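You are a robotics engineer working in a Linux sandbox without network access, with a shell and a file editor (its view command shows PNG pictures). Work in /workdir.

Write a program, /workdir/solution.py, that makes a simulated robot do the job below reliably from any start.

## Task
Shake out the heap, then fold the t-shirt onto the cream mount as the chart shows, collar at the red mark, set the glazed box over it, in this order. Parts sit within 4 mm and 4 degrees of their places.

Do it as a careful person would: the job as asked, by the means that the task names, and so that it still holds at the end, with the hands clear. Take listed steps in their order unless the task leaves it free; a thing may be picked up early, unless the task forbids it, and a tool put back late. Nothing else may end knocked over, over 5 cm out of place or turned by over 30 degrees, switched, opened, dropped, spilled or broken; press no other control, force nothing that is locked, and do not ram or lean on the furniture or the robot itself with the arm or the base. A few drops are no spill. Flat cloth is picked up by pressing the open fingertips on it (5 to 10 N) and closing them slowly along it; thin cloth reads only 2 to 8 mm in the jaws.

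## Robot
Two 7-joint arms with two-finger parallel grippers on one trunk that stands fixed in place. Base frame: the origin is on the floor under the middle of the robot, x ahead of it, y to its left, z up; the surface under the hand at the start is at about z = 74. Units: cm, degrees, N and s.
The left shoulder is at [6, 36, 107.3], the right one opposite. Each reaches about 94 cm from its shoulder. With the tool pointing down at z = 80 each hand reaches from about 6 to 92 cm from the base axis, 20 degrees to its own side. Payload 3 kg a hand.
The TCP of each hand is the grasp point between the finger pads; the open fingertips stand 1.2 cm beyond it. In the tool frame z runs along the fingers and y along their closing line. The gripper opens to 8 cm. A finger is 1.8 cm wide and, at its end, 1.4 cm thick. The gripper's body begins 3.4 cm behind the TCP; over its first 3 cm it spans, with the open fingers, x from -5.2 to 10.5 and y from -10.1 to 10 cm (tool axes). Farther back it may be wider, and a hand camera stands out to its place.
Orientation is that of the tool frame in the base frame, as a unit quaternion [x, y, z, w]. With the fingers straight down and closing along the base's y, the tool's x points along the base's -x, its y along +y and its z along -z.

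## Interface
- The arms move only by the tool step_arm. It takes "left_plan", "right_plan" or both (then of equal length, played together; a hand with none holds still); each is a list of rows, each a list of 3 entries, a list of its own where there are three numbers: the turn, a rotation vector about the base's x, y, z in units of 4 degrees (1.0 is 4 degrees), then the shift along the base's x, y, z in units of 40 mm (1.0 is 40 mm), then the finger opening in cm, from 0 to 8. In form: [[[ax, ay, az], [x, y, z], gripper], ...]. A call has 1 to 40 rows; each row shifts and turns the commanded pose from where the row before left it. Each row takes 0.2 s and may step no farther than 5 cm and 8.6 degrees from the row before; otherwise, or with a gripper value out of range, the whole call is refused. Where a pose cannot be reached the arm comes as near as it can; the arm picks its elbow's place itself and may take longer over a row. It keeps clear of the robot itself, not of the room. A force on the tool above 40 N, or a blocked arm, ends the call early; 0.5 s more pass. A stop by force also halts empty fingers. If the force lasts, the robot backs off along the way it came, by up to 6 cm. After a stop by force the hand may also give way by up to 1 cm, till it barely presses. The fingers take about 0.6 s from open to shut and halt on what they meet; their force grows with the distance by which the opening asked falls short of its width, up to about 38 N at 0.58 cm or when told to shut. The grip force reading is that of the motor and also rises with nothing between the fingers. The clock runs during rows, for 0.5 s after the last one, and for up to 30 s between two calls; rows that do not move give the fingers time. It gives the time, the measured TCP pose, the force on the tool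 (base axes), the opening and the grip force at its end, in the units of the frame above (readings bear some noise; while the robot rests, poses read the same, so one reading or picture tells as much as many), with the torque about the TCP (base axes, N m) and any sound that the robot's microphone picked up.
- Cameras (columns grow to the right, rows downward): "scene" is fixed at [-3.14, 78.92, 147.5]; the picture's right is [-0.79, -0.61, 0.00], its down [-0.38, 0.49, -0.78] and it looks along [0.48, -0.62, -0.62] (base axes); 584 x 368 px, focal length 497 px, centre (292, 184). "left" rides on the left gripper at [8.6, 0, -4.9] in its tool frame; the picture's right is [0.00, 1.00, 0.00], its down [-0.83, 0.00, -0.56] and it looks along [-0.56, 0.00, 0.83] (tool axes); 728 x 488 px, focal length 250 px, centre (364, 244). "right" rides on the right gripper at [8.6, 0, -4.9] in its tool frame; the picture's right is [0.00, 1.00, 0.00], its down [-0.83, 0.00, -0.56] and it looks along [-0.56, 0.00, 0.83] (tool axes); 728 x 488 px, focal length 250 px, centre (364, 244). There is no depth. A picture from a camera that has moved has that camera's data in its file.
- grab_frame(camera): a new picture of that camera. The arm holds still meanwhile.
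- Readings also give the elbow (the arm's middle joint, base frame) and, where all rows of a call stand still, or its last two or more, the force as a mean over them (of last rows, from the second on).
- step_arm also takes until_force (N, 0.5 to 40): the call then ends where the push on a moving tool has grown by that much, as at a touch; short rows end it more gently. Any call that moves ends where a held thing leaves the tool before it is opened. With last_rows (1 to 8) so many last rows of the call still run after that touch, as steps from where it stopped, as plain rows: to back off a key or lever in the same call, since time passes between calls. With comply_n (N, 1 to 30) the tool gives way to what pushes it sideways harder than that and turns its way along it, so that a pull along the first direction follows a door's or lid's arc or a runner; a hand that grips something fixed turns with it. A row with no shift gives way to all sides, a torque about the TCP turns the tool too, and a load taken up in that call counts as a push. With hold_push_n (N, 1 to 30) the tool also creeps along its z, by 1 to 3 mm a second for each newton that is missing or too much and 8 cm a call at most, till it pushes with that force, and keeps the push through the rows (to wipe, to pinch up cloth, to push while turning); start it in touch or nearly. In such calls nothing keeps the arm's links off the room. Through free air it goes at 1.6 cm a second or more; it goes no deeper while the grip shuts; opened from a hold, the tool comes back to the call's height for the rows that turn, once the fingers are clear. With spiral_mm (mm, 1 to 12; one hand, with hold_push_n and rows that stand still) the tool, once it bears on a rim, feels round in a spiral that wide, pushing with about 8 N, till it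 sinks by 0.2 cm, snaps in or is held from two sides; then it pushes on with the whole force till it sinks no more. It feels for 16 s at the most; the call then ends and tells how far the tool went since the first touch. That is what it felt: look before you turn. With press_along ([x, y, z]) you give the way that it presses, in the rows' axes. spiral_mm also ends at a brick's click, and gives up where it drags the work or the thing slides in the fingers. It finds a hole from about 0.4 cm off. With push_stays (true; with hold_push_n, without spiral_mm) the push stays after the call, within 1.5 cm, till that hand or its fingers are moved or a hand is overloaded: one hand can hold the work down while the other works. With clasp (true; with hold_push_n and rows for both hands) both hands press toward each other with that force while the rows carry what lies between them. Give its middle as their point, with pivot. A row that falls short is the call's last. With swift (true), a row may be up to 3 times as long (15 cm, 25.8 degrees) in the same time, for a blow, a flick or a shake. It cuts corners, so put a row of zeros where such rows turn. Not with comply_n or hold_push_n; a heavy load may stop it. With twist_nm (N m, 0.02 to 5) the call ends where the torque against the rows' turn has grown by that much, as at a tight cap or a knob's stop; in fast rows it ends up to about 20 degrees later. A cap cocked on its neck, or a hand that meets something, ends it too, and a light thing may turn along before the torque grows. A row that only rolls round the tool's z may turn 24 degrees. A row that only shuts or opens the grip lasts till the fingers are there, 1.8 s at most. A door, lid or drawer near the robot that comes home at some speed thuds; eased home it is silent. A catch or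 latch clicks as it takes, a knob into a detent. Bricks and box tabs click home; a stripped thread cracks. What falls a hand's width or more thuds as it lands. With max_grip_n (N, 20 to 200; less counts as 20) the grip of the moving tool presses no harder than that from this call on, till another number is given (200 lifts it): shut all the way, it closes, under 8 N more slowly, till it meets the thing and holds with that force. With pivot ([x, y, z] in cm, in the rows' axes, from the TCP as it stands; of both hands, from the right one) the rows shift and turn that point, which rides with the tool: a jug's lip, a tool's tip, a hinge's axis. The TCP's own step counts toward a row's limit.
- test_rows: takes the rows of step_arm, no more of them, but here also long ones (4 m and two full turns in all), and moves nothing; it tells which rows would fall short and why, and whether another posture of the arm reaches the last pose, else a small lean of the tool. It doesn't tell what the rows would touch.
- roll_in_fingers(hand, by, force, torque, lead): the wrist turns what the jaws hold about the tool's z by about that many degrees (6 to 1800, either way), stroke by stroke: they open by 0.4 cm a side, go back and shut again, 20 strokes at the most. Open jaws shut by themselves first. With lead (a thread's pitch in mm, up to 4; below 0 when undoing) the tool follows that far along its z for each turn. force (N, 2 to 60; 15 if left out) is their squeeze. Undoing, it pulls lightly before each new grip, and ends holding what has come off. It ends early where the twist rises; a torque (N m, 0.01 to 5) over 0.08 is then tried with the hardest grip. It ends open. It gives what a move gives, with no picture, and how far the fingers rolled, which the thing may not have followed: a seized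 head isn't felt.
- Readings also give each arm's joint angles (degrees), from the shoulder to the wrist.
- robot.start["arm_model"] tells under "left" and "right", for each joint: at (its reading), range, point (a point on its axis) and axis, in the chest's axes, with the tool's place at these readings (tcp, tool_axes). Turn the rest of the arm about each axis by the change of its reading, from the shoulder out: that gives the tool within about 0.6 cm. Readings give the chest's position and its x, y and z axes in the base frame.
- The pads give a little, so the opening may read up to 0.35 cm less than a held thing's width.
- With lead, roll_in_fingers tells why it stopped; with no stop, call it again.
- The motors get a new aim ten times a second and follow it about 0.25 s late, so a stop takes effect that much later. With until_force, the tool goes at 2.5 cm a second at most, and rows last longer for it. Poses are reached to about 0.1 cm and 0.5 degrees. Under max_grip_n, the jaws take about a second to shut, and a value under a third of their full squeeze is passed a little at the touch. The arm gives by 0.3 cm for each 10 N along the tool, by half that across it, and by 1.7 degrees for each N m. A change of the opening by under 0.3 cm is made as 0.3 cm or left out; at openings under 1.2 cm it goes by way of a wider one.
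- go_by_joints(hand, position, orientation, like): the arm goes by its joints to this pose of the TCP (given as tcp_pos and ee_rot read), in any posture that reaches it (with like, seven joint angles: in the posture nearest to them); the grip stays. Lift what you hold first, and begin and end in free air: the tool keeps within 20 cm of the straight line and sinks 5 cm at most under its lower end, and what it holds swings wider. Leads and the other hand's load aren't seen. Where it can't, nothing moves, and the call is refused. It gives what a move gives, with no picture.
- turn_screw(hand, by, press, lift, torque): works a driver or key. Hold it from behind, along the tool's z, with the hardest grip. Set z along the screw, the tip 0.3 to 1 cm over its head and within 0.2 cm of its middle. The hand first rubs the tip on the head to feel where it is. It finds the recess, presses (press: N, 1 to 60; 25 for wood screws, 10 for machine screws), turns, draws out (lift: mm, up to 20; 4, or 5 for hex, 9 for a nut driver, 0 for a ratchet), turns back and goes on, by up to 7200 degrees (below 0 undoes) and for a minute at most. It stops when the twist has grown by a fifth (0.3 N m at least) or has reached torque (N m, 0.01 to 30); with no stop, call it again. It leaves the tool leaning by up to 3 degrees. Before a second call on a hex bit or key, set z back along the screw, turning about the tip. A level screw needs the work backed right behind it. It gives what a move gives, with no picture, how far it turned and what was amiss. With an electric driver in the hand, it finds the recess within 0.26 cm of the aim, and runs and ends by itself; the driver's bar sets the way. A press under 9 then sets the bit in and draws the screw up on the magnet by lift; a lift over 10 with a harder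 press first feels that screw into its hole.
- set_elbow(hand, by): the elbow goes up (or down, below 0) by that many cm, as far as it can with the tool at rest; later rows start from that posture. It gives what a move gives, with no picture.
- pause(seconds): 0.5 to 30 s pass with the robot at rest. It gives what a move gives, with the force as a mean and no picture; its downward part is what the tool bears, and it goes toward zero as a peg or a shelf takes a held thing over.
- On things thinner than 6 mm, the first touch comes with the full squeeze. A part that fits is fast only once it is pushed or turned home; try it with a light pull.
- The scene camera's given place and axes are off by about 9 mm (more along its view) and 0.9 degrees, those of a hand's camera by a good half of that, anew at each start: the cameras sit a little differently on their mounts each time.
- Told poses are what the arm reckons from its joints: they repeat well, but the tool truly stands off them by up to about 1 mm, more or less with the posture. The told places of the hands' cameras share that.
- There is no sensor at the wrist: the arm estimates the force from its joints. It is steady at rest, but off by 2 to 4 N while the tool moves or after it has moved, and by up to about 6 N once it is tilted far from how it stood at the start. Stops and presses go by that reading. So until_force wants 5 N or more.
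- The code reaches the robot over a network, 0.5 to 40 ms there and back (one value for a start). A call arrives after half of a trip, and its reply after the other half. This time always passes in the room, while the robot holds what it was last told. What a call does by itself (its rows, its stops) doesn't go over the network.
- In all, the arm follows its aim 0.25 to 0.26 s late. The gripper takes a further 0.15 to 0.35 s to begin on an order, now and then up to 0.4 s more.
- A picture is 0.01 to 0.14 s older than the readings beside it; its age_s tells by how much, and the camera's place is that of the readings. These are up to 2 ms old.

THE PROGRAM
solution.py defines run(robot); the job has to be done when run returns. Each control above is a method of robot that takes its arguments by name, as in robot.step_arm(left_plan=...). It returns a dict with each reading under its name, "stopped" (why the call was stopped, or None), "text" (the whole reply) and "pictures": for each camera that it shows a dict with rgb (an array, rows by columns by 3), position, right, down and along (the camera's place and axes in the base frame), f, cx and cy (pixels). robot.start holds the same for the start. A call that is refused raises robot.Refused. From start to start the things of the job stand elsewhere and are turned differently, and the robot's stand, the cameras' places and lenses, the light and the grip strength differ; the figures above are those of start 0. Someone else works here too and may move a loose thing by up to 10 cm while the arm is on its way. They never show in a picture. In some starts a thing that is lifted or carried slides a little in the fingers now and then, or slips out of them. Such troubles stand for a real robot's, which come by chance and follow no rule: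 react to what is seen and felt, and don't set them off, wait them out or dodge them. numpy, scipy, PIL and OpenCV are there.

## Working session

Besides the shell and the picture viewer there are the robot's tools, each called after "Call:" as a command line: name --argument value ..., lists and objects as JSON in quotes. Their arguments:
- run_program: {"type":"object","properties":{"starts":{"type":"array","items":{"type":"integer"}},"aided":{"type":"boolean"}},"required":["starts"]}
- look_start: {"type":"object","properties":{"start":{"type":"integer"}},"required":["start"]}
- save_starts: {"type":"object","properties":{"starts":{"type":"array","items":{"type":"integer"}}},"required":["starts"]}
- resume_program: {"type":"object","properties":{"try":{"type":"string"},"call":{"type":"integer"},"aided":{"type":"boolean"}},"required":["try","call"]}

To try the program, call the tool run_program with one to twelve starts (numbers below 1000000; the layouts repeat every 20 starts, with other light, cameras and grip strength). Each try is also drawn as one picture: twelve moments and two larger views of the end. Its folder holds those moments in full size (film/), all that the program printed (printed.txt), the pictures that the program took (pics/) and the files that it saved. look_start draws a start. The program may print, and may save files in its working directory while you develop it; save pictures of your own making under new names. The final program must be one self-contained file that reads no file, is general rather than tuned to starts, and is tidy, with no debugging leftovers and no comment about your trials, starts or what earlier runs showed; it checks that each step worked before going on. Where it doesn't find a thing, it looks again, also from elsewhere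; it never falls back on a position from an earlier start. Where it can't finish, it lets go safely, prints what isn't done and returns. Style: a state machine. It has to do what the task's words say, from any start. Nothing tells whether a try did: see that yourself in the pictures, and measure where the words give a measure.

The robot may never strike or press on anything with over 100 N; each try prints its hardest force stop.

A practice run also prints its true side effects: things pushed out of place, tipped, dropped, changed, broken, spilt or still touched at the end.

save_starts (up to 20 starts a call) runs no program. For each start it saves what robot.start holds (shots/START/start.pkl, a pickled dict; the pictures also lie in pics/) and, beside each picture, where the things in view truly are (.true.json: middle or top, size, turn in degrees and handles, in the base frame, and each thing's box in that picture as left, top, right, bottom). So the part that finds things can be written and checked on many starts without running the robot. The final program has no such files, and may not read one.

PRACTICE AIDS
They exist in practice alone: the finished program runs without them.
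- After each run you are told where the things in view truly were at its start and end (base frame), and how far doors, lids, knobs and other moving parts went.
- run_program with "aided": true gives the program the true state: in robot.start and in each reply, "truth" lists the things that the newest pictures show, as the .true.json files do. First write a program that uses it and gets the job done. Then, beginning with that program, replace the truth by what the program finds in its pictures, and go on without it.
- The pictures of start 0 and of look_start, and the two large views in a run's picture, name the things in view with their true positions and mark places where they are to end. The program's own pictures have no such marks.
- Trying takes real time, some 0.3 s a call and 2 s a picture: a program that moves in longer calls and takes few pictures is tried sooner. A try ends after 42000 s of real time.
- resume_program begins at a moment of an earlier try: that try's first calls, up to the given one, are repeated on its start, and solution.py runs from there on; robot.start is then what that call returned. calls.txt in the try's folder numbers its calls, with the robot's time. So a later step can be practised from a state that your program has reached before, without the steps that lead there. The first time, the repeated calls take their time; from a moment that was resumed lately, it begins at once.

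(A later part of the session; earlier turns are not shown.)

Call:
run_program --starts '[160,181,202,223,244,265,287,308,330,353,374,396]' --aided true

```text
start 160: the program ran to its end; ended at 350 s after 182 calls; force stops 0; side effects: none; picture: runs/018_start160/film.png
truly, at the start (base frame, cm): baby t-shirt middle [45.0, 25.0, 77.1], its own corners (two of the hem, then the upper outer ends) [[41.8, 22.7, 74.1], [40.0, 29.7, 74.1], [41.1, 31.1, 74.1], [51.4, 20.1, 74.1]], the middle of its top edge [45.3, 29.2, 77.8], 21% lying open; glazed box middle [49.3, -11.6, 77.5], turned -11.0 degrees; cream mount middle [44.0, 58.5, 75.0], turned -90.0 degrees; box frame back middle [44.0, 58.5, 74.4], turned -90.0 degrees; folding chart middle [68.3, 25.2, 87.3], turned -90.0 degrees; card tray middle [69.6, 70.5, 76.7], turned 88.0 degrees
truly, at the end (base frame, cm): baby t-shirt middle [36.7, -1.1, 74.8], its own corners (two of the hem, then the upper outer ends) [[53.0, 0.2, 75.1], [52.8, -5.8, 76.1], [30.4, 0.7, 75.0], [32.3, 3.9, 77.5]], the middle of its top edge [21.5, -0.8, 72.6], 54% lying open; glazed box middle [71.5, -19.4, 77.5], turned 0.0 degrees; cream mount middle [44.0, 58.5, 75.0], turned -90.0 degrees; box frame back middle [44.0, 58.5, 74.4], turned -90.0 degrees; folding chart middle [68.3, 25.2, 87.3], turned -90.0 degrees
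sh sp sh sp t=203.2 w=5985 lay_by_hem #103
t=205.3 w=5994   flat? #105 A849 star0 (55.9 -0.7 y179.4 s0.0x0.0) 0.0 [1.0, 0.5, 0.3] [-14.5, 18.7] top 77.5
t=206.4 w=5998   sides #107 A858 star0 (56.0 -0.7 y179.5 s0.0x0.0) -0.1 [1.0, 0.6, 0.2] [-14.6, 18.9] top 77.5
t=238.3 w=6460   sides #127 A668 star0 (56.5 -1.0 y180.6 s0.0x0.0) -0.5 [0.9, 0.3, 0.3] [-14.8, 7.6] top 76.8
t=267.2 w=6773   sides #146 A527 star0 (56.7 -1.0 y180.2 s0.0x0.0) -0.9 [0.5, 0.6, 0.1] [-8.3, 7.9] top 77.6
t=298.2 w=6964 TROUBLE fold_top #160 the cloth is not between the fingers
t=307.1 w=7106   sides #163 A534 star0 (55.1 -0.9 y179.1 s0.0x0.0) 0.5 [0.0, 1.0, 0.4] [-9.2, 8.3] top 77.5
t=340.5 w=7395 TROUBLE fold_top #177 the cloth is not between the fingers
t=349.4 w=7536   sides #180 A497 star0 (49.1 -0.6 y180.6 s0.0x0.0) 0.0 [0.0, 1.7, 3.0] [-10.0, 8.0] top 77.5
t=350.2 w=7539   flat? #182 A488 star0 (43.7 5.0 y220.6 s0.0x0.0) 12.5 [4.5, 2.4, 3.0] [-13.1, 3.8] top 77.5
t=350.2 w=7539 out of time

start 181: the program ran to its end; ended at 227 s after 112 calls; force stops 0; side effects: none; picture: runs/018_start181/film.png
truly, at the start (base frame, cm): baby t-shirt middle [44.9, 26.0, 77.2], its own corners (two of the hem, then the upper outer ends) [[49.8, 29.2, 74.2], [45.7, 28.4, 74.2], [36.9, 31.4, 74.5], [48.1, 17.3, 74.1]], the middle of its top edge [36.6, 21.4, 75.0], 24% lying open; glazed box middle [43.1, -3.3, 77.5], turned -22.0 degrees; folding chart middle [72.2, 22.2, 87.3], turned -93.0 degrees; cream mount middle [44.0, 58.5, 75.0], turned -90.0 degrees; box frame back middle [44.0, 58.5, 74.4], turned -90.0 degrees
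truly, at the end (base frame, cm): baby t-shirt middle [45.5, 0.0, 74.8], its own corners (two of the hem, then the upper outer ends) [[38.8, 2.1, 75.9], [54.6, 18.1, 75.1], [35.0, 11.2, 74.1], [51.3, -17.5, 75.4]], the middle of its top edge [35.1, -8.6, 74.2], 59% lying open; glazed box middle [71.5, -19.5, 77.5], turned 0.0 degrees; cream mount middle [44.0, 58.5, 75.0], turned -90.0 degrees; box frame back middle [44.0, 58.5, 74.4], turned -90.0 degrees; folding chart middle [72.2, 22.2, 87.3], turned -93.0 degrees; card tray middle [71.7, 63.0, 76.7], turned 82.0 degrees
t=20.8 w=65 TROUBLE park_box #21 the box is no longer where it was seen
sh sh sp sp sp t=226.9 w=6325 out of time

start 202: the program ran to its end; ended at 446 s after 247 calls; force stops 0; side effects: none; picture: runs/018_start202/film.png
truly, at the start (base frame, cm): baby t-shirt middle [49.9, 31.0, 77.2], its own corners (two of the hem, then the upper outer ends) [[54.8, 34.3, 74.2], [50.7, 33.4, 74.2], [41.9, 36.5, 74.5], [53.1, 22.3, 74.1]], the middle of its top edge [41.6, 26.5, 75.0], 24% lying open; glazed box middle [42.8, -3.1, 77.5], turned -12.0 degrees; cream mount middle [49.0, 63.5, 75.0], turned -90.0 degrees; box frame back middle [49.0, 63.5, 74.4], turned -90.0 degrees; folding chart middle [73.3, 26.8, 87.3], turned -89.0 degrees
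truly, at the end (base frame, cm): baby t-shirt middle [48.1, 61.5, 76.8], its own corners (two of the hem, then the upper outer ends) [[56.8, 64.3, 76.6], [55.1, 58.0, 76.1], [49.6, 63.8, 77.5], [48.7, 63.4, 76.0]], the middle of its top edge [56.0, 61.5, 77.2], 26% lying open; glazed box middle [48.8, 63.4, 78.4], turned -90.0 degrees; cream mount middle [48.8, 63.5, 75.0], turned -90.0 degrees; box frame back middle [48.9, 63.5, 74.4], turned -90.0 degrees; card tray middle [76.8, 66.5, 76.7], turned 89.0 degrees; folding chart middle [73.3, 26.8, 87.3], turned -89.0 degrees
t=36.7 w=114 TROUBLE park_box #29 the box is no longer where it was seen
sh sp t=142.1 w=3096 lay_by_hem #80
t=144.1 w=3106   flat? #82 A932 star0 (61.1 -0.6 y179.4 s0.0x0.0) -0.3 [0.5, 0.9, 0.2] [-18.3, 20.1] top 77.4
t=145.1 w=3112   sides #84 A942 star0 (61.2 -0.6 y179.2 s0.0x0.0) -0.4 [0.5, 1.0, 0.2] [-18.4, 20.4] top 77.4
t=175.7 w=3670   sides #104 A717 star0 (61.4 -0.9 y178.2 s0.0x0.0) -0.8 [0.4, 0.4, 0.3] [-18.9, 7.9] top 77.2
t=208.7 w=4303   sides #124 A529 star0 (61.7 -0.7 y178.0 s0.0x0.0) -0.7 [0.5, 0.5, 0.4] [-7.6, 8.0] top 76.9
t=238.8 w=4863 TROUBLE fold_top #138 the cloth is not between the fingers
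t=248.6 w=5287   sides #141 A523 star0 (60.1 -0.1 y178.8 s0.0x0.0) 0.1 [0.4, 0.7, 0.3] [-7.8, 8.1] top 76.9
t=277.6 w=5749 TROUBLE fold_top #155 the cloth is not between the fingers
t=286.0 w=6002   sides #158 A519 star0 (59.2 0.1 y178.3 s0.0x0.0) 0.2 [0.1, 0.8, 0.6] [-8.2, 8.4] top 76.9
t=318.4 w=6549 fold_top #176
t=323.6 w=6569   packet #180 A250 star13 (50.6 0.4 y-1.1 s15.9x15.8) 0.3 top 79.8
t=364.2 w=7454 carry_shirt #201
t=365.4 w=7458   on mount #203 A242 star11 (48.6 61.0 y-4.4 s15.9x15.2) 0.7 [-0.3, -2.5] top 79.2
t=373.0 w=7585   on mount #208 A239 star10 (48.7 61.2 y-5.1 s15.6x15.1) 0.7 [-0.2, -2.3] top 79.6
t=380.1 w=7711   on mount #213 A241 star10 (48.7 61.2 y-5.1 s15.8x15.2) 0.6 [-0.1, -2.3] top 79.6
t=387.2 w=7818   on mount #218 A240 star10 (48.7 61.3 y-4.6 s15.7x15.2) 0.7 [-0.2, -2.2] top 79.6
t=406.1 w=7910 fetch_box #226
t=442.5 w=8197 set_box #241
   seated? [48.8  63.36] -0.42 [81.75 81.84 81.82 81.91]
t=446.1 w=8208 check_box #247

start 223: the program ran to its end; ended at 489 s after 262 calls; force stops 0; side effects: none; picture: runs/018_start223/film.png
truly, at the start (base frame, cm): baby t-shirt middle [45.0, 25.0, 77.1], its own corners (two of the hem, then the upper outer ends) [[41.8, 22.7, 74.1], [40.0, 29.7, 74.1], [41.1, 31.1, 74.1], [51.4, 20.1, 74.1]], the middle of its top edge [45.3, 29.2, 77.8], 21% lying open; glazed box middle [43.7, 0.5, 77.5], turned -110.0 degrees; cream mount middle [44.0, 58.5, 75.0], turned -90.0 degrees; box frame back middle [44.0, 58.5, 74.4], turned -90.0 degrees; folding chart middle [71.1, 21.0, 87.3], turned -91.0 degrees; card tray middle [70.3, 62.4, 76.7], turned 85.0 degrees
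truly, at the end (base frame, cm): baby t-shirt middle [43.3, 58.4, 76.8], its own corners (two of the hem, then the upper outer ends) [[52.1, 56.4, 76.1], [47.4, 49.4, 77.3], [44.8, 55.8, 76.3], [44.5, 60.3, 76.0]], the middle of its top edge [50.7, 55.7, 77.0], 29% lying open; glazed box middle [44.0, 58.4, 78.8], turned -90.0 degrees; cream mount middle [44.0, 58.9, 75.0], turned -90.0 degrees; box frame back middle [44.0, 58.9, 74.4], turned -90.0 degrees; card tray middle [70.3, 62.4, 76.7], turned 85.0 degrees; folding chart middle [71.1, 21.0, 87.3], turned -91.0 degrees
sh sp sh sp t=201.0 w=6031 lay_by_hem #104
t=203.2 w=6038   flat? #106 A889 star0 (57.5 0.0 y179.8 s0.0x0.0) -0.3 [0.3, 0.7, 0.3] [-17.1, 17.1] top 76.6
t=204.3 w=6044   sides #108 A898 star0 (57.5 -0.0 y179.8 s0.0x0.0) -0.4 [0.3, 0.7, 0.3] [-17.1, 17.1] top 76.6
t=238.9 w=6538   sides #128 A693 star0 (57.7 0.6 y179.8 s0.0x0.0) -0.5 [0.4, 0.4, 0.1] [-7.5, 17.0] top 77.1
t=280.6 w=7029   sides #151 A537 star0 (57.8 0.5 y178.0 s0.0x0.0) -0.6 [0.4, 0.7, 0.2] [-7.9, 8.2] top 77.8
t=316.5 w=7419 TROUBLE fold_top #168 the cloth is not between the fingers
t=324.7 w=7554   sides #171 A516 star0 (56.2 0.8 y177.9 s0.0x0.0) 0.5 [0.4, 1.7, 1.0] [-9.3, 8.4] top 77.8
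t=362.5 w=8007 fold_top #192
t=367.4 w=8033   packet #196 A261 star13 (48.5 0.8 y-3.4 s16.1x16.5) 0.5 top 77.9
t=405.8 w=8643 carry_shirt #216
t=407.9 w=8649   on mount #218 A240 star8 (45.7 56.5 y-0.0 s15.9x15.4) 3.5 [1.7, -2.0] top 79.3
t=415.3 w=8753   on mount #223 A260 star9 (45.4 57.0 y-8.3 s16.5x16.3) 3.3 [1.4, -1.5] top 78.9
t=422.5 w=8850   on mount #228 A264 star9 (45.2 57.1 y-4.7 s16.5x16.3) 3.4 [1.2, -1.4] top 79.0
t=429.7 w=8935   on mount #233 A265 star8 (45.1 57.2 y-12.0 s16.6x16.6) 2.9 [1.2, -1.3] top 79.2
t=448.3 w=9013 fetch_box #241
t=485.0 w=9365 set_box #256
   seated? [44.01 58.44] -0.24 [82.41 82.09 82.42 82.11]
t=488.6 w=9384 check_box #262

start 244: the program ran to its end; ended at 247 s after 119 calls; force stops 0; side effects: none; picture: runs/018_start244/film.png
truly, at the start (base frame, cm): baby t-shirt middle [44.9, 25.0, 77.1], its own corners (two of the hem, then the upper outer ends) [[41.8, 22.7, 74.1], [40.0, 29.7, 74.1], [41.0, 31.2, 74.1], [51.4, 20.1, 74.1]], the middle of its top edge [45.3, 29.3, 77.8], 21% lying open; glazed box middle [43.8, -4.2, 77.5], turned 78.0 degrees; cream mount middle [44.0, 58.5, 75.0], turned -90.0 degrees; box frame back middle [44.0, 58.5, 74.4], turned -90.0 degrees; card tray middle [70.2, 64.9, 76.7], turned 91.0 degrees; folding chart middle [71.5, 23.9, 87.3], turned -87.0 degrees
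truly, at the end (base frame, cm): baby t-shirt middle [42.0, 1.5, 75.1], its own corners (two of the hem, then the upper outer ends) [[48.0, -9.8, 74.2], [40.4, 5.5, 74.8], [38.8, 18.4, 75.3], [37.7, -15.2, 74.7]], the middle of its top edge [46.3, 3.3, 76.3], 41% lying open; glazed box middle [71.7, -19.5, 77.5], turned 180.0 degrees; cream mount middle [44.0, 58.5, 75.0], turned -90.0 degrees; box frame back middle [44.0, 58.5, 74.4], turned -90.0 degrees; folding chart middle [71.5, 23.9, 87.3], turned -87.0 degrees; card tray middle [70.2, 64.9, 76.7], turned 91.0 degrees
sh t=93.4 w=3002 lay_by_hem #56
t=95.5 w=3024   flat? #58 A459 star0 (56.3 0.6 y190.2 s0.0x0.0) 33.2 [1.4, 3.7, 1.4] [0.2, 8.9] top 78.1
sp sp sp sh t=247.5 w=6734 out of time

start 265: the program ran to its end; ended at 455 s after 215 calls; force stops 0; side effects: ks tee is still touched; picture: runs/018_start265/film.png
truly, at the start (base frame, cm): baby t-shirt middle [44.9, 26.0, 77.2], its own corners (two of the hem, then the upper outer ends) [[49.8, 29.2, 74.2], [45.7, 28.4, 74.2], [36.9, 31.4, 74.5], [48.1, 17.3, 74.1]], the middle of its top edge [36.6, 21.4, 75.0], 24% lying open; glazed box middle [43.0, -12.3, 77.5], turned 70.0 degrees; folding chart middle [71.6, 24.3, 87.3], turned -86.0 degrees; cream mount middle [44.0, 58.5, 75.0], turned -90.0 degrees; box frame back middle [44.0, 58.5, 74.4], turned -90.0 degrees
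truly, at the end (base frame, cm): baby t-shirt middle [35.7, -4.2, 74.6], its own corners (two of the hem, then the upper outer ends) [[52.9, -0.9, 75.5], [52.5, -7.5, 75.5], [26.6, -3.5, 76.0], [31.4, -0.9, 76.0]], the middle of its top edge [20.9, -4.4, 73.8], 56% lying open; glazed box middle [71.6, -19.6, 77.5], turned -180.0 degrees
sh sp sp t=175.8 w=4632 lay_by_hem #86
t=177.7 w=4640   flat? #88 A848 star0 (57.9 -0.5 y179.7 s0.0x0.0) 0.1 [0.8, 0.8, 0.3] [-15.2, 18.2] top 76.8
t=178.8 w=4645   sides #90 A858 star0 (58.0 -0.5 y179.5 s0.0x0.0) -0.1 [0.8, 0.9, 0.2] [-15.3, 18.5] top 76.8
t=223.2 w=5883   sides #110 A708 star0 (58.7 -6.2 y178.0 s0.0x0.0) -0.5 [0.6, 1.0, 0.4] [-17.5, 8.3] top 76.8
t=253.4 w=6389   sides #129 A552 star0 (59.1 -5.9 y177.6 s0.0x0.0) -0.4 [0.5, 1.0, 0.3] [-8.3, 8.8] top 77.1
t=289.0 w=6702 TROUBLE fold_top #143 the cloth is not between the fingers
t=298.4 w=6814   sides #146 A551 star0 (57.6 -5.2 y178.6 s0.0x0.0) 0.5 [0.5, 1.2, 0.3] [-8.4, 9.2] top 77.1
t=328.4 w=7130 TROUBLE fold_top #160 the cloth is not between the fingers
t=337.4 w=7270 TROUBLE fold_sides #162 stopped in row 4 (left hand): the arm was blocked (arm near the other arm); the commanded pose is now the meas
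t=341.6 w=7290   sides #165 A551 star0 (56.7 -4.7 y179.5 s0.0x0.0) 0.5 [0.6, 1.2, 0.3] [-8.5, 9.2] top 77.0
t=372.7 w=7596 TROUBLE fold_top #179 the cloth is not between the fingers
t=381.9 w=7739   sides #182 A547 star0 (56.0 -5.4 y177.0 s0.0x0.0) 0.2 [0.4, 1.7, 0.7] [-9.2, 9.4] top 77.1
t=412.3 w=7994 TROUBLE fold_top #196 the cloth is not between the fingers
t=422.6 w=8114   sides #199 A545 star0 (54.9 -5.4 y176.5 s0.0x0.0) -0.5 [0.0, 1.6, 0.8] [-9.0, 9.5] top 77.0
t=455.2 w=8337 TROUBLE fold_top #213 the cloth is not between the fingers

start 287: the program ran to its end; ended at 434 s after 256 calls; force stops 0; side effects: none; picture: runs/018_start287/film.png
truly, at the start (base frame, cm): baby t-shirt middle [44.9, 26.0, 77.2], its own corners (two of the hem, then the upper outer ends) [[49.8, 29.3, 74.2], [45.7, 28.4, 74.2], [36.9, 31.5, 74.5], [48.1, 17.3, 74.1]], the middle of its top edge [36.6, 21.5, 75.0], 24% lying open; glazed box middle [42.6, -12.0, 77.5], turned 176.0 degrees; folding chart middle [66.0, 23.2, 87.3], turned -90.0 degrees; cream mount middle [44.0, 58.5, 75.0], turned -90.0 degrees; box frame back middle [44.0, 58.5, 74.4], turned -90.0 degrees; card tray middle [73.1, 64.6, 76.7], turned 88.0 degrees
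truly, at the end (base frame, cm): baby t-shirt middle [37.0, -9.2, 74.8], its own corners (two of the hem, then the upper outer ends) [[53.8, -2.8, 75.8], [52.7, -16.3, 76.9], [30.4, -3.8, 75.2], [28.8, -12.3, 75.8]], the middle of its top edge [21.9, -9.0, 73.7], 51% lying open; glazed box middle [71.7, -19.9, 77.5], turned -180.0 degrees
sh sh sp sh sp t=216.1 w=6192 lay_by_hem #111
t=218.6 w=6204   flat? #113 A822 star15 (51.2 0.6 y182.4 s0.0x0.0) 0.3 [0.5, 0.7, 0.2] [-20.6, 16.9] top 77.2
t=259.3 w=6766 turn_over #131
t=262.3 w=6775   flat? #133 A922 star0 (55.5 -4.5 y177.5 s0.0x0.0) 0.5 [0.3, 0.6, 0.3] [-17.9, 20.2] top 76.1
t=263.3 w=6779   sides #135 A933 star0 (55.7 -4.5 y177.2 s0.0x0.0) 0.2 [0.3, 0.6, 0.3] [-18.0, 20.3] top 76.1
t=298.4 w=7154   sides #158 A702 star0 (56.2 -11.8 y176.3 s0.0x0.0) 0.0 [0.4, 0.7, 0.6] [-19.6, 7.6] top 76.9
t=337.5 w=7618   sides #178 A481 star0 (56.1 -11.1 y176.1 s0.0x0.0) 0.6 [0.3, 0.6, 0.3] [-7.6, 7.3] top 77.4
t=365.7 w=7798 TROUBLE fold_top #192 the cloth is not between the fingers
t=374.9 w=7927 TROUBLE fold_sides #201 the shirt is not to be seen
t=380.8 w=7959   sides #210 A545 star0 (55.7 -11.7 y175.6 s0.0x0.0) -0.3 [0.1, 1.0, 0.7] [-8.2, 8.1] top 77.5
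t=414.6 w=8272 TROUBLE fold_top #227 the cloth is not between the fingers
t=423.4 w=8378 TROUBLE fold_sides #236 the shirt is not to be seen
t=428.9 w=8396 TROUBLE fold_sides #245 the shirt is not to be seen
t=434.3 w=8412 TROUBLE fold_sides #254 the shirt is not to be seen

start 308: the program ran to its end; ended at 294 s after 151 calls; force stops 0; side effects: none; picture: runs/018_start308/film.png
truly, at the start (base frame, cm): baby t-shirt middle [55.0, 35.1, 77.1], its own corners (two of the hem, then the upper outer ends) [[58.2, 37.3, 74.1], [60.0, 30.4, 74.1], [58.9, 28.9, 74.1], [48.6, 39.9, 74.1]], the middle of its top edge [54.7, 30.8, 77.8], 21% lying open; glazed box middle [52.3, 9.5, 77.5], turned -157.0 degrees; cream mount middle [54.0, 68.5, 75.0], turned -90.0 degrees; box frame back middle [54.0, 68.5, 74.4], turned -90.0 degrees
truly, at the end (base frame, cm): baby t-shirt middle [49.6, -3.3, 74.6], its own corners (two of the hem, then the upper outer ends) [[59.1, 0.5, 74.2], [62.6, -15.3, 74.5], [39.5, -21.9, 74.7], [43.0, 6.1, 74.1]], the middle of its top edge [34.7, -2.2, 74.2], 81% lying open; glazed box middle [81.5, -9.6, 77.5], turned -180.0 degrees; folding chart middle [82.7, 35.9, 87.3], turned -91.0 degrees; cream mount middle [54.0, 68.5, 75.0], turned -90.0 degrees; box frame back middle [54.0, 68.5, 74.4], turned -90.0 degrees
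sh t=100.8 w=2781 lay_by_hem #61
t=102.8 w=2788   flat? #63 A669 star2 (65.7 2.4 y182.5 s0.0x0.0) 11.4 [1.9, 4.6, 0.3] [-12.2, 16.4] top 78.4
sh sp sp t=249.4 w=6741 lay_by_hem #123
t=251.6 w=6748   flat? #125 A805 star14 (66.2 1.4 y178.0 s0.0x0.0) 2.5 [0.7, 0.6, 0.7] [-16.3, 17.9] top 77.1
t=291.6 w=7337 turn_over #149
t=294.0 w=7346   flat? #151 A787 star0 (64.4 -3.7 y177.7 s0.0x0.0) 3.4 [0.5, 1.0, 0.5] [-14.6, 19.1] top 76.8
t=294.0 w=7346 out of time

start 330: the program ran to its end; ended at 259 s after 125 calls; force stops 0; side effects: none; picture: runs/018_start330/film.png
truly, at the start (base frame, cm): baby t-shirt middle [45.0, 25.0, 77.1], its own corners (two of the hem, then the upper outer ends) [[41.8, 22.7, 74.1], [40.0, 29.7, 74.1], [41.1, 31.1, 74.1], [51.4, 20.1, 74.1]], the middle of its top edge [45.3, 29.2, 77.8], 21% lying open; glazed box middle [43.5, 1.8, 77.5], turned -12.0 degrees; cream mount middle [44.0, 58.5, 75.0], turned -90.0 degrees; box frame back middle [44.0, 58.5, 74.4], turned -90.0 degrees; folding chart middle [71.5, 23.3, 87.3], turned -94.0 degrees; card tray middle [70.7, 66.8, 76.7], turned 91.0 degrees
truly, at the end (base frame, cm): baby t-shirt middle [39.3, -2.5, 74.4], its own corners (two of the hem, then the upper outer ends) [[58.0, 5.8, 74.2], [54.5, -16.6, 74.6], [29.2, -19.1, 74.4], [33.3, 4.5, 74.3]], the middle of its top edge [24.0, 0.4, 74.2], 90% lying open; glazed box middle [71.7, -19.5, 77.5], turned 0.0 degrees; cream mount middle [44.0, 58.5, 75.0], turned -90.0 degrees; box frame back middle [44.0, 58.5, 74.4], turned -90.0 degrees; folding chart middle [71.5, 23.3, 87.3], turned -94.0 degrees; card tray middle [70.7, 66.8, 76.7], turned 91.0 degrees
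sh sp sp sp t=214.4 w=5605 lay_by_hem #103
t=216.6 w=5613   flat? #105 A831 star14 (57.8 0.1 y178.1 s0.0x0.0) 0.4 [0.5, 0.4, 0.3] [-17.7, 15.2] top 77.1
t=255.3 w=6308 turn_over #123
t=258.6 w=6321   flat? #125 A872 star0 (56.7 -4.9 y170.4 s0.0x0.0) 0.3 [0.3, 0.7, 0.3] [-13.3, 19.8] top 76.2
t=258.6 w=6321 out of time

start 353: the program ran to its end; ended at 318 s after 175 calls; force stops 0; side effects: none; picture: runs/018_start353/film.png
truly, at the start (base frame, cm): baby t-shirt middle [54.9, 26.0, 77.2], its own corners (two of the hem, then the upper outer ends) [[59.8, 29.3, 74.2], [55.7, 28.4, 74.2], [46.9, 31.5, 74.5], [58.1, 17.3, 74.1]], the middle of its top edge [46.6, 21.5, 75.0], 24% lying open; glazed box middle [53.2, -1.1, 77.5], turned 67.0 degrees; cream mount middle [54.0, 58.5, 75.0], turned -90.0 degrees; box frame back middle [54.0, 58.5, 74.4], turned -90.0 degrees; folding chart middle [81.9, 22.3, 87.3], turned -86.0 degrees
truly, at the end (base frame, cm): baby t-shirt middle [46.5, -2.1, 75.2], its own corners (two of the hem, then the upper outer ends) [[60.6, 2.5, 75.2], [62.5, -3.9, 74.6], [43.0, -3.2, 76.3], [40.8, -6.6, 76.5]], the middle of its top edge [39.4, -7.4, 76.6], 44% lying open; glazed box middle [81.6, -20.0, 77.5], turned 180.0 degrees; cream mount middle [54.0, 58.5, 75.0], turned -90.0 degrees; box frame back middle [54.0, 58.5, 74.4], turned -90.0 degrees; folding chart middle [81.9, 22.3, 87.3], turned -86.0 degrees; card tray middle [81.8, 59.4, 76.7], turned 89.0 degrees
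sh sp t=127.6 w=3485 lay_by_hem #71
t=129.7 w=3495   flat? #73 A896 star0 (67.0 -0.6 y186.6 s0.0x0.0) 0.1 [0.8, 0.7, 0.3] [-20.2, 17.9] top 76.7
t=130.7 w=3500   sides #75 A906 star0 (67.1 -0.5 y186.8 s0.0x0.0) -0.1 [0.9, 0.7, 0.3] [-20.5, 18.0] top 76.7
t=166.7 w=4232   sides #95 A695 star0 (67.5 0.3 y186.4 s0.0x0.0) -0.2 [0.8, 0.5, 0.2] [-7.8, 18.8] top 76.7
t=213.5 w=5716   sides #118 A515 star0 (67.8 0.2 y186.4 s0.0x0.0) -0.4 [0.5, 0.4, 0.3] [-7.8, 7.8] top 77.4
t=237.9 w=6003 TROUBLE fold_top #131 the cloth is not between the fingers
t=246.0 w=6241   sides #134 A508 star0 (65.3 0.4 y187.2 s0.0x0.0) 0.8 [0.6, 0.7, 0.2] [-8.0, 7.9] top 77.3
t=273.7 w=6613 TROUBLE fold_top #148 the cloth is not between the fingers
t=282.2 w=6737   sides #151 A491 star0 (63.3 0.4 y187.1 s0.0x0.0) 2.0 [0.3, 0.7, 0.2] [-8.1, 8.2] top 77.6
t=310.6 w=7047 TROUBLE fold_top #169 stopped in row 4 (left hand): the held thing left the tool; the commanded pose is now the measured one
t=316.9 w=7146   sides #173 A422 star0 (63.0 0.9 y189.6 s0.0x0.0) 6.4 [1.6, 0.9, 0.3] [-8.2, 8.8] top 79.2
t=317.9 w=7151   flat? #175 A418 star0 (52.0 -9.0 y100.2 s0.0x0.0) 17.2 [1.0, 2.2, 0.6] [nan, nan] top 79.2
t=317.9 w=7151 out of time

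start 374: the program ran to its end; ended at 572 s after 297 calls; force stops 0; side effects: none; picture: runs/018_start374/film.png
truly, at the start (base frame, cm): baby t-shirt middle [49.9, 30.0, 77.1], its own corners (two of the hem, then the upper outer ends) [[46.8, 27.7, 74.1], [45.0, 34.7, 74.1], [46.0, 36.2, 74.1], [56.4, 25.1, 74.1]], the middle of its top edge [50.3, 34.3, 77.8], 21% lying open; glazed box middle [50.3, 1.8, 77.5], turned -4.0 degrees; cream mount middle [49.0, 63.5, 75.0], turned -90.0 degrees; box frame back middle [49.0, 63.5, 74.4], turned -90.0 degrees
truly, at the end (base frame, cm): baby t-shirt middle [48.2, 62.9, 76.7], its own corners (two of the hem, then the upper outer ends) [[56.3, 67.8, 76.4], [54.6, 60.5, 76.7], [50.6, 65.8, 76.5], [46.6, 64.0, 76.0]], the middle of its top edge [56.6, 63.4, 76.3], 28% lying open; glazed box middle [49.0, 63.6, 78.4], turned -90.0 degrees; cream mount middle [49.1, 63.5, 75.0], turned -90.0 degrees; box frame back middle [49.1, 63.5, 74.4], turned -90.0 degrees; folding chart middle [75.3, 31.3, 87.3], turned -93.0 degrees; card tray middle [76.5, 72.1, 76.7], turned 89.0 degrees
sh sp sh sp sp t=237.4 w=6449 lay_by_hem #114
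t=239.3 w=6455   flat? #116 A910 star14 (61.6 -0.0 y179.0 s0.0x0.0) -0.0 [0.4, 0.7, 0.3] [-19.8, 17.3] top 76.3
t=280.1 w=6887 turn_over #134
t=283.1 w=6901   flat? #136 A943 star0 (61.0 -4.0 y177.3 s0.0x0.0) -0.0 [0.4, 0.8, 0.2] [-18.4, 20.2] top 75.8
t=284.1 w=6905   sides #138 A954 star0 (61.1 -4.0 y177.2 s0.0x0.0) -0.3 [0.4, 0.9, 0.2] [-18.4, 20.2] top 75.8
t=318.3 w=7197   sides #158 A719 star0 (61.5 -5.7 y175.4 s0.0x0.0) -0.4 [0.4, 0.6, 0.4] [-18.4, 8.0] top 76.1
t=348.3 w=7517   sides #178 A518 star0 (61.8 -4.5 y179.2 s0.0x0.0) -0.4 [0.6, 0.5, 0.3] [-7.7, 7.7] top 78.2
t=373.1 w=7659 TROUBLE fold_top #192 the cloth is not between the fingers
t=383.3 w=7798   sides #195 A518 star0 (60.5 -4.4 y178.0 s0.0x0.0) 0.0 [0.2, 1.4, 0.9] [-8.6, 8.3] top 77.8
t=414.9 w=8033 TROUBLE fold_top #209 the cloth is not between the fingers
t=424.8 w=8168   sides #212 A512 star0 (59.5 -3.5 y180.3 s0.0x0.0) 0.5 [0.4, 1.1, 0.6] [-8.4, 8.0] top 77.7
t=458.9 w=8427 fold_top #230
t=464.7 w=8450   packet #234 A240 star14 (51.4 -3.9 y1.1 s16.1x15.0) 0.5 top 77.9
t=492.9 w=8847 carry_shirt #251
t=494.1 w=8852   on mount #253 A244 star15 (48.5 62.4 y-3.4 s16.3x15.4) 0.6 [-0.5, -1.2] top 79.1
t=500.6 w=8925   on mount #258 A249 star15 (48.6 62.6 y-1.8 s16.2x15.7) 0.5 [-0.3, -1.0] top 79.0
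t=508.7 w=9035   on mount #263 A249 star15 (48.7 62.6 y-2.0 s16.2x15.7) 0.6 [-0.2, -1.0] top 78.9
t=515.3 w=9128   on mount #268 A251 star15 (48.8 62.8 y-1.4 s16.2x15.8) 0.8 [-0.2, -0.8] top 78.9
t=533.5 w=9192 fetch_box #276
t=569.0 w=9456 set_box #291
   seated? [48.97 63.64] 0.52 [81.97 81.94 81.87 81.84]
t=572.4 w=9472 check_box #297

start 396: the program ran to its end; ended at 259 s after 144 calls; force stops 0; side effects: none; picture: runs/018_start396/film.png
truly, at the start (base frame, cm): baby t-shirt middle [44.9, 36.0, 77.2], its own corners (two of the hem, then the upper outer ends) [[49.8, 39.2, 74.2], [45.7, 38.4, 74.2], [36.9, 41.4, 74.5], [48.1, 27.3, 74.1]], the middle of its top edge [36.6, 31.4, 75.0], 24% lying open; glazed box middle [47.3, 9.8, 77.5], turned 95.0 degrees; cream mount middle [44.0, 68.5, 75.0], turned -90.0 degrees; box frame back middle [44.0, 68.5, 74.4], turned -90.0 degrees; folding chart middle [73.1, 35.3, 87.3], turned -89.0 degrees
truly, at the end (base frame, cm): baby t-shirt middle [39.0, 0.9, 74.7], its own corners (two of the hem, then the upper outer ends) [[56.0, 4.7, 75.4], [55.6, -2.4, 75.6], [31.3, 5.9, 74.7], [31.4, -2.2, 76.3]], the middle of its top edge [23.3, 0.3, 74.2], 54% lying open; glazed box middle [71.6, -9.5, 77.5], turned 180.0 degrees; folding chart middle [73.1, 35.3, 87.3], turned -89.0 degrees
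sh sp t=139.0 w=3914 lay_by_hem #76
t=141.0 w=3922   flat? #78 A935 star0 (57.7 0.7 y181.5 s0.0x0.0) -0.1 [0.4, 0.7, 0.2] [-19.7, 20.3] top 75.8
t=142.0 w=3925   sides #80 A946 star0 (57.9 0.8 y181.4 s0.0x0.0) -0.4 [0.3, 0.7, 0.3] [-19.8, 20.6] top 75.8
t=177.5 w=4637   sides #99 A701 star0 (58.1 0.2 y180.2 s0.0x0.0) -0.5 [0.5, 0.3, 0.4] [-19.2, 7.4] top 76.2
t=215.7 w=5694   sides #122 A524 star0 (58.3 0.9 y180.2 s0.0x0.0) -0.5 [0.4, 0.6, 0.3] [-7.7, 7.5] top 76.5
t=248.2 w=6317 TROUBLE fold_top #139 the cloth is not between the fingers
t=257.8 w=6530   sides #142 A452 star0 (56.6 0.1 y175.8 s0.0x0.0) 0.5 [0.9, 1.1, 3.5] [-8.4, 8.6] top 76.6
t=258.6 w=6533   flat? #144 A444 star0 (48.3 1.5 y182.0 s0.0x0.0) 8.7 [1.0, 4.8, 1.8] [-8.2, 7.4] top 76.6
t=258.6 w=6533 out of time
```

```bash
cd /workdir; ls runs | grep 018; cat dev/lg.py dev/c.py dev/seq.py; cat dev/off.py
```

```text
018_start160
018_start181
018_start202
018_start223
018_start244
018_start265
018_start287
018_start308
018_start330
018_start353
018_start374
018_start396
import sys,re
run,lo,hi=sys.argv[1],int(sys.argv[2]),int(sys.argv[3]); W=int(sys.argv[4]) if len(sys.argv)>4 else 330
n=0
for l in open(f'/workdir/runs/{run}/log.txt'):
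    m=re.match(r'(\d+) ',l)
    if m: n=int(m.group(1))
    if lo<=n<=hi and ' frame ' not in l:
        l=re.sub(r' M\[[^\]]*\]','',l); l=re.sub(r'(\d\.\d)\d+',r'\1',l).replace(', ',',').replace(" w="," w")
        print(l.strip()[:W])
"""c.py cols scale run:call,call ... -> pics/t.png (pictures by call number)"""
import sys; sys.path.insert(0,'/workdir/dev')
from off import *
from PIL import ImageDraw
cols, sc = int(sys.argv[1]), float(sys.argv[2]); ims=[]
for a in sys.argv[3:]:
    r, ps = a.split(':'); r=os.path.basename(sorted(glob.glob(f'/workdir/runs/*{r}'))[-1]); F=frames(r); cs=[]
    for p in ps.split(','):
        lo,_,hi=p.partition('-'); cs+=[c for c in F if int(lo)<=c<=int(hi or lo)]
    for c in cs:
        im=Image.open(F[c]+'.png').convert('RGB')
        if 'scene' not in F[c]: im=im.rotate(180)
        w,h=int(728*sc),int(488*sc); k=min(w/im.width,h/im.height); im=im.resize((int(im.width*k),int(im.height*k)),Image.LANCZOS)
        ImageDraw.Draw(im).text((3,3),f'{r[-3:]} #{c} {F[c].split("_")[-1]}',fill=(255,0,255)); ims.append(np.array(im))
montage(ims,cols)
"""seq.py RUN... : top-down crops of every overhead look, one row per run, with true corners"""
import sys; sys.path.insert(0,'/workdir/dev')
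from off import *
C=core()
def crop(run,c,label,px=3.0,z=74.6):
    F=frames(run); v=C.View(pic(F[c]),np.zeros(6)); s=int(run.split('start')[1]); m=truth(s)['cream mount']['centre']; t=shirt(run,c)
    cy=t['centre'][1] if t else 0
    x1,y1=m[0]+19,cy+25
    g=np.moveaxis(np.indices((int(46*px),int(50*px))),0,-1)/px; P=np.array([x1,y1])-g
    col,ins=v.sample(C.at(P,z)); im=np.ascontiguousarray((col*ins[...,None]).clip(0,255).astype(np.uint8))
    if t:
        for p,k in zip(t['own_corners']+[t['neck']],[(255,0,0),(255,0,0),(0,0,255),(0,0,255),(0,255,0)]):
            cv2.circle(im,(int((y1-p[1])*px),int((x1-p[0])*px)),2,k,-1)
    cv2.putText(im,label,(2,10),0,0.36,(255,255,255)); return im
if __name__=='__main__':
    px=float(os.environ.get('PX',3)); cols=int(os.environ.get('COLS',10)); ims=[]
    for r in sys.argv[1:]:
        r=os.path.basename(sorted(glob.glob(f'/workdir/runs/*{r}'))[-1]); S=states(r); F=frames(r); prev=r[-3:]; row=[]
        for st in S:
            cs=[c for c in F if st[1]<=c<=st[2]]
            if st[0]=='sort_out' and cs: row.append(crop(r,cs[-1],f'{prev} #{cs[-1]}',px))
            elif st[0]=='flip_hem' and cs: row.append(crop(r,cs[-1],f'flip #{cs[-1]}',px))
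            if st[0] not in ('sort_out','survey','park_box'): prev=st[0][:7]+('!' if st[3] else '')
        ims+=row+[np.zeros_like(row[0])]*(-len(row)%cols)
    montage(ims,cols)
"""offline helpers"""
import sys, json, glob, os, time
import numpy as np, cv2
from PIL import Image
def core():
    ns = {'__name__': 'core'}
    import types
    m = types.ModuleType('core'); sys.modules['core'] = m
    exec(compile(''.join(open(f).read() for f in sorted(glob.glob('/workdir/src/*.py'))), 'core', 'exec'), m.__dict__)
    return m
def pic(path):
    if not path.startswith('/'): path = '/workdir/runs/' + path
    d = json.load(open(path.replace('.png', '') + '.json'))
    d = {k: np.array(v) if isinstance(v, list) else v for k, v in d.items()}
    d['rgb'] = np.array(Image.open(path.replace('.png', '') + '.png').convert('RGB'))
    return d
def truth(s):
    T = {}
    for c in ('scene', 'left', 'right'):
        for t in json.load(open(f'/workdir/shots/{s % 20}/pics/000_{c}.true.json'))['things']: T[t['name']] = t
    T.setdefault('cream mount', {'name': 'cream mount', 'centre': [round(T['baby t-shirt']['centre'][0] / 5) * 5 - 1, round(T['baby t-shirt']['centre'][1] / 5) * 5 + 33.5, 75.0], 'yaw': -90.0})
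    return T
def montage(ims, cols, out='/workdir/pics/t.png'):
    h = max(i.shape[0] for i in ims); w = max(i.shape[1] for i in ims)
    W = np.zeros((h * ((len(ims) + cols - 1) // cols), w * cols, 3), np.uint8)
    for k, i in enumerate(ims):
        W[(k // cols) * h:(k // cols) * h + i.shape[0], (k % cols) * w:(k % cols) * w + i.shape[1]] = i
    Image.fromarray(W).save(out)
import re
def frames(run):
    """call number -> picture path (without .png)"""
    calls = [int(l.split()[0]) for l in open(f'/workdir/runs/{run}/log.txt') if re.match(r'\d+ frame', l)]
    fs = sorted(f for f in glob.glob(f'/workdir/runs/{run}/pics/*.png') if not os.path.basename(f).startswith('000'))
    return {c: f[:-4] for c, f in zip(calls, fs)}
def logtruth(run, call):
    for l in open(f'/workdir/runs/{run}/log.txt'):
        if l.startswith(f'{call} frame'):
            return eval(l.split(' ', 3)[3])
def shirt(run, call):
    return next((t for t in logtruth(run, call) or [] if 'own_corners' in t), None)
def states(run):
    """[(state, first call, last call, trouble)]"""
    out, n = [], 0
    for l in open(f'/workdir/runs/{run}/log.txt'):
        m = re.match(r'(\d+) ', l)
        if m:
            n = int(m.group(1))
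            if out: out[-1][2] = n
        elif l.startswith('STATE'): out.append([l.split()[1], n + 1, n, ''])
        elif l.startswith('TROUBLE'): out[-1][3] = l[8:40]
    return out
```

```bash
cd /workdir; python3 dev/lg.py 018_start202 124 178 330
```

```text
STATE fold_top
125 t=210.7 w4310 n=7 ['swift'] l [54.0,42.0,111.0] F[0.4,2.3,0.6] g7.9/0 J[-103,47,113,124,-43,82,26] E22 | r [53.9,-42.0,110.9] F[-0.9,0.7,0.2] g7.9/0 J[-103,47,113,124,-43,81,26] E22
126 t=215.5 w4332 n=0 ['hand','position','orientation','like'] l [54.0,42.0,111.0] F[-0.2,0.3,1.2] g7.9/0 J[-7,-13,0,127,0,66,-8] E0
127 t=219.9 w4352 n=0 ['hand','position','orientation','like'] r [54.0,-41.9,110.9] F[-0.5,-0.2,0.0] g7.9/0 J[-8,-13,0,127,0,66,-7] E-0
128 t=221.6 w4359 n=5 ['swift'] l [54.9,15.9,87.9] F[0.1,1.0,1.8] g7.9/0 J[8,15,14,132,-6,34,27] E2 | r [55.0,-16.0,87.9] F[-1.0,-1.8,0.6] g7.9/0 J[8,15,14,132,-7,34,28] E2
129 t=223.8 w4368 n=0 ['hand','position','orientation','like'] l [54.9,15.9,87.9] F[-0.9,0.1,1.0] g7.9/0 J[-44,35,66,129,-47,46,54] E16
130 t=226.0 w4378 n=0 ['hand','position','orientation','like'] r [55.0,-15.9,87.9] F[-2.4,-0.6,-0.1] g7.9/0 J[-44,35,66,128,-47,47,54] E16
131 test every row is in reach
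132 t=229.5 w4395 n=15 [] l [27.7,6.5,82.1] F[-0.1,2.0,0.1] g4.0/0 J[-41,38,74,158,-84,31,16] E22 | r [28.5,-5.9,82.0] F[-0.8,-0.3,1.4] g4.0/0 J[-38,38,73,156,-83,30,20] E21
135 t=230.9 w4425 n=3 [] l [27.8,6.6,76.1] F[-0.1,0.5,3.5] g4.0/0 J[-28,46,58,152,-99,31,26] E24 | r [28.6,-5.9,76.1] F[-0.2,-0.6,1.9] g4.0/0 J[-26,46,58,150,-98,31,30] E24
136 t=238.8 w4853 n=10 ['hold_push_n'] l [27.8,6.5,75.6] F[-0.6,0.6,6.9] g0.0/19 J[-27,46,57,151,-100,31,26] E24 | r [28.6,-5.8,75.6] F[0.2,-1.5,7.0] g0.0/28 J[-26,46,57,150,-99,31,30] E24
TROUBLE the cloth is not between the fingers l [27.9,6.5,75.7,-92.1,-7.8,2.2] F[-0.6,0.6,6.9] g0.0/19 | r [28.6,-5.9,75.7,88.0,-7.8,-2.0] F[0.2,-1.5,7.0] g0.0/28
139 t=246.5 w5280 n=9 [] l [27.8,14.7,87.9] F[-1.2,1.4,0.9] g3.4/0 J[-94,29,118,174,-52,24,-17] E14 | r [28.5,-15.2,87.7] F[0.3,-0.3,0.4] g3.4/0 J[2,-26,54,172,60,28,-89] E-11 ["left hand out of reach,approached as far as the arm can: row 8 (row 8: the arm would meet the robot's body; short by 0.8 cm and 0.0 degrees)"]
STATE fold_sides
140 t=248.6 w5286 n=7 ['swift'] l [50.0,43.9,103.9] F[-1.3,0.4,1.2] g7.9/0 J[-125,32,119,138,-31,62,14] E15 | r [49.1,-0.0,104.2] F[-0.9,-1.1,0.3] g7.9/0 J[-86,-37,106,98,41,96,12] E-14
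STATE fold_top
142 t=250.7 w5293 n=7 ['swift'] l [54.0,42.0,110.9] F[-2.1,2.7,1.3] g7.9/0 J[-118,28,120,126,-25,71,13] E13 | r [53.9,-41.9,111.0] F[-0.3,-0.7,0.8] g7.9/0 J[-74,-27,59,126,25,70,-27] E-12
143 t=255.6 w5305 n=0 ['hand','position','orientation','like'] l [54.0,42.0,110.9] F[-1.6,0.3,0.3] g7.9/0 J[-8,-12,0,127,0,66,-8] E-0
144 t=258.2 w5311 n=0 ['hand','position','orientation','like'] r [53.9,-41.9,111.0] F[-1.0,0.0,0.3] g7.9/0 J[-8,-13,0,127,0,66,-7] E-0
145 t=259.9 w5315 n=5 ['swift'] l [54.9,15.9,88.0] F[-1.1,2.3,0.9] g7.9/0 J[8,15,14,132,-6,34,27] E2 | r [55.0,-15.9,87.9] F[-1.5,-0.3,0.4] g7.9/0 J[8,15,14,132,-6,34,27] E2
146 t=262.1 w5321 n=0 ['hand','position','orientation','like'] l [54.9,15.9,88.0] F[1.2,0.6,1.1] g7.9/0 J[-44,35,66,129,-47,46,55] E16
147 t=264.3 w5327 n=0 ['hand','position','orientation','like'] r [55.0,-16.0,87.9] F[-1.5,0.1,0.7] g7.9/0 J[-44,35,66,128,-47,46,54] E16
148 test every row is in reach
149 t=267.9 w5336 n=15 [] l [27.2,6.5,82.1] F[-1.5,1.5,-1.0] g4.0/0 J[-41,38,74,158,-83,30,17] E22 | r [28.1,-5.8,82.1] F[-0.7,-1.6,0.5] g4.0/0 J[-39,38,73,156,-83,31,19] E22
152 t=269.3 w5367 n=3 [] l [27.3,6.5,76.1] F[0.1,1.7,2.0] g4.0/0 J[-28,46,58,152,-100,31,28] E24 | r [28.1,-5.9,76.1] F[0.4,-0.2,1.3] g4.0/0 J[-26,46,58,151,-100,30,30] E24
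153 t=277.6 w5743 n=10 ['hold_push_n'] l [27.3,6.4,75.6] F[-0.6,1.8,7.0] g0.0/18 J[-27,47,57,152,-101,32,29] E24 | r [28.2,-5.9,75.6] F[-0.1,-0.7,7.3] g0.2/33 J[-26,46,57,150,-101,31,31] E24
TROUBLE the cloth is not between the fingers l [27.3,6.4,75.7,-91.2,-7.9,2.2] F[-0.6,1.8,7.0] g0.0/18 | r [28.2,-5.9,75.7,88.8,-8.3,-2.5] F[-0.1,-0.7,7.3] g0.2/33
156 t=284.7 w5997 n=9 [] l [27.3,15.4,87.9] F[-1.1,1.5,0.8] g3.4/0 J[109,6,-77,150,-150,-25,94] E-2 | r [28.1,-14.1,87.9] F[-0.6,-0.7,0.8] g3.4/0 J[-92,28,117,173,-54,24,-12] E14 ["right hand out of reach,approached as far as the arm can: row 8 (row 8: the arm would meet the robot's body; short by 1.2 cm and 0.0 degrees)"]
STATE fold_sides
157 t=286.0 w6001 n=7 ['swift'] l [33.5,23.5,92.2] F[-0.4,1.8,1.4] g7.9/0 J[130,6,-112,145,-163,-33,118] E-2 | r [35.2,-9.3,93.3] F[-1.4,-1.4,-0.2] g7.9/0 J[-81,22,121,154,-31,44,6] E10 ['left hand out of reach,approached as far as the arm can: row 2 (row 2: joint 5,6,7 at its end (1 is at the shoulder); short by 2.3 cm and 5.0 
STATE fold_top
159 t=286.8 w6005 n=6 ['swift'] l [33.7,23.6,92.3] F[0.2,0.7,0.9] g7.9/0 J[129,6,-112,145,-163,-33,118] E-2 | r [38.3,-14.7,96.3] F[-0.1,0.1,-1.1] g7.9/0 J[-93,30,124,154,-34,51,10] E13 ['left hand out of reach,approached as far as the arm can: row 1 (row 1: joint 5,6,7 at its end (1 is at the shoulder); short by 5.3 cm and 11.0
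160 t=292.3 w6021 n=0 ['hand','position','orientation','like'] l [33.7,23.6,92.3] F[-0.1,0.2,1.7] g7.9/0 J[-4,-36,37,174,40,37,-70] E-10
161 t=296.3 w6032 n=0 ['hand','position','orientation','like'] r [38.3,-14.8,96.2] F[-0.1,-0.9,0.0] g7.9/0 J[20,-18,15,155,4,44,-18] E-3
162 t=298.2 w6037 n=5 ['swift'] l [55.0,16.0,87.9] F[-0.5,1.6,0.5] g7.9/0 J[-25,21,46,131,-25,37,39] E8 | r [55.0,-16.1,87.9] F[-0.9,0.3,0.2] g7.9/0 J[12,14,10,132,-4,34,25] E1
163 t=299.5 w6041 n=0 ['hand','position','orientation','like'] l [55.0,16.0,87.9] F[0.4,0.8,1.8] g7.9/0 J[-44,36,66,128,-47,46,54] E16
164 t=301.8 w6047 n=0 ['hand','position','orientation','like'] r [55.0,-16.0,88.0] F[-1.2,0.1,0.8] g7.9/0 J[-44,35,66,128,-47,46,54] E16
165 test every row is in reach
166 t=305.4 w6057 n=15 [] l [27.5,7.0,82.1] F[-1.6,0.8,1.5] g4.0/0 J[-42,39,75,158,-84,30,16] E22 | r [27.2,-5.5,82.1] F[-0.4,-1.9,0.6] g4.0/0 J[-37,37,73,157,-84,30,23] E21
169 t=306.7 w6073 n=3 [] l [27.6,6.8,76.1] F[0.9,1.1,1.4] g4.0/0 J[-29,46,58,152,-100,31,27] E24 | r [27.3,-5.5,76.1] F[-0.6,0.2,0.9] g4.0/0 J[-25,46,58,151,-100,31,32] E24
170 t=311.4 w6295 n=10 ['hold_push_n'] l [27.6,6.8,75.6] F[-0.2,1.2,7.1] g0.2/35 J[-28,47,57,152,-102,31,28] E24 | r [27.3,-5.3,75.6] F[0.2,-0.2,6.7] g0.1/36 J[-24,46,57,150,-100,32,32] E24
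173 t=315.1 w6449 n=15 [] l [53.5,6.0,77.1] F[-2.2,0.6,2.5] g0.2/35 J[-26,52,51,124,-102,32,9] E21 | r [53.1,-6.0,77.1] F[-1.5,0.0,2.6] g0.1/36 J[-25,51,51,125,-102,32,13] E21
176 t=318.4 w6549 n=8 [] l [55.6,15.0,88.1] F[-1.7,0.7,1.1] g2.6/0 J[-50,36,66,135,-80,26,-14] E18 | r [55.2,-15.2,88.1] F[-0.7,-0.7,1.2] g2.5/0 J[-49,34,65,136,-80,25,-10] E17
STATE carry_shirt
177 t=320.9 w6556 n=9 ['swift'] l [54.9,63.4,97.2] F[0.1,0.1,1.2] g7.9/0 J[-76,33,58,103,-34,84,-5] E11 | r [49.9,-44.0,103.9] F[-1.2,-1.3,0.6] g7.9/0 J[-120,37,116,138,-37,65,18] E18
```

```bash
cd /workdir; python3 dev/c.py 4 0.55 018_start202:124,133-134,137-138,141,150-151,154-155,158,167-168,171-172,174-175,180
```

```text
(no output)
```

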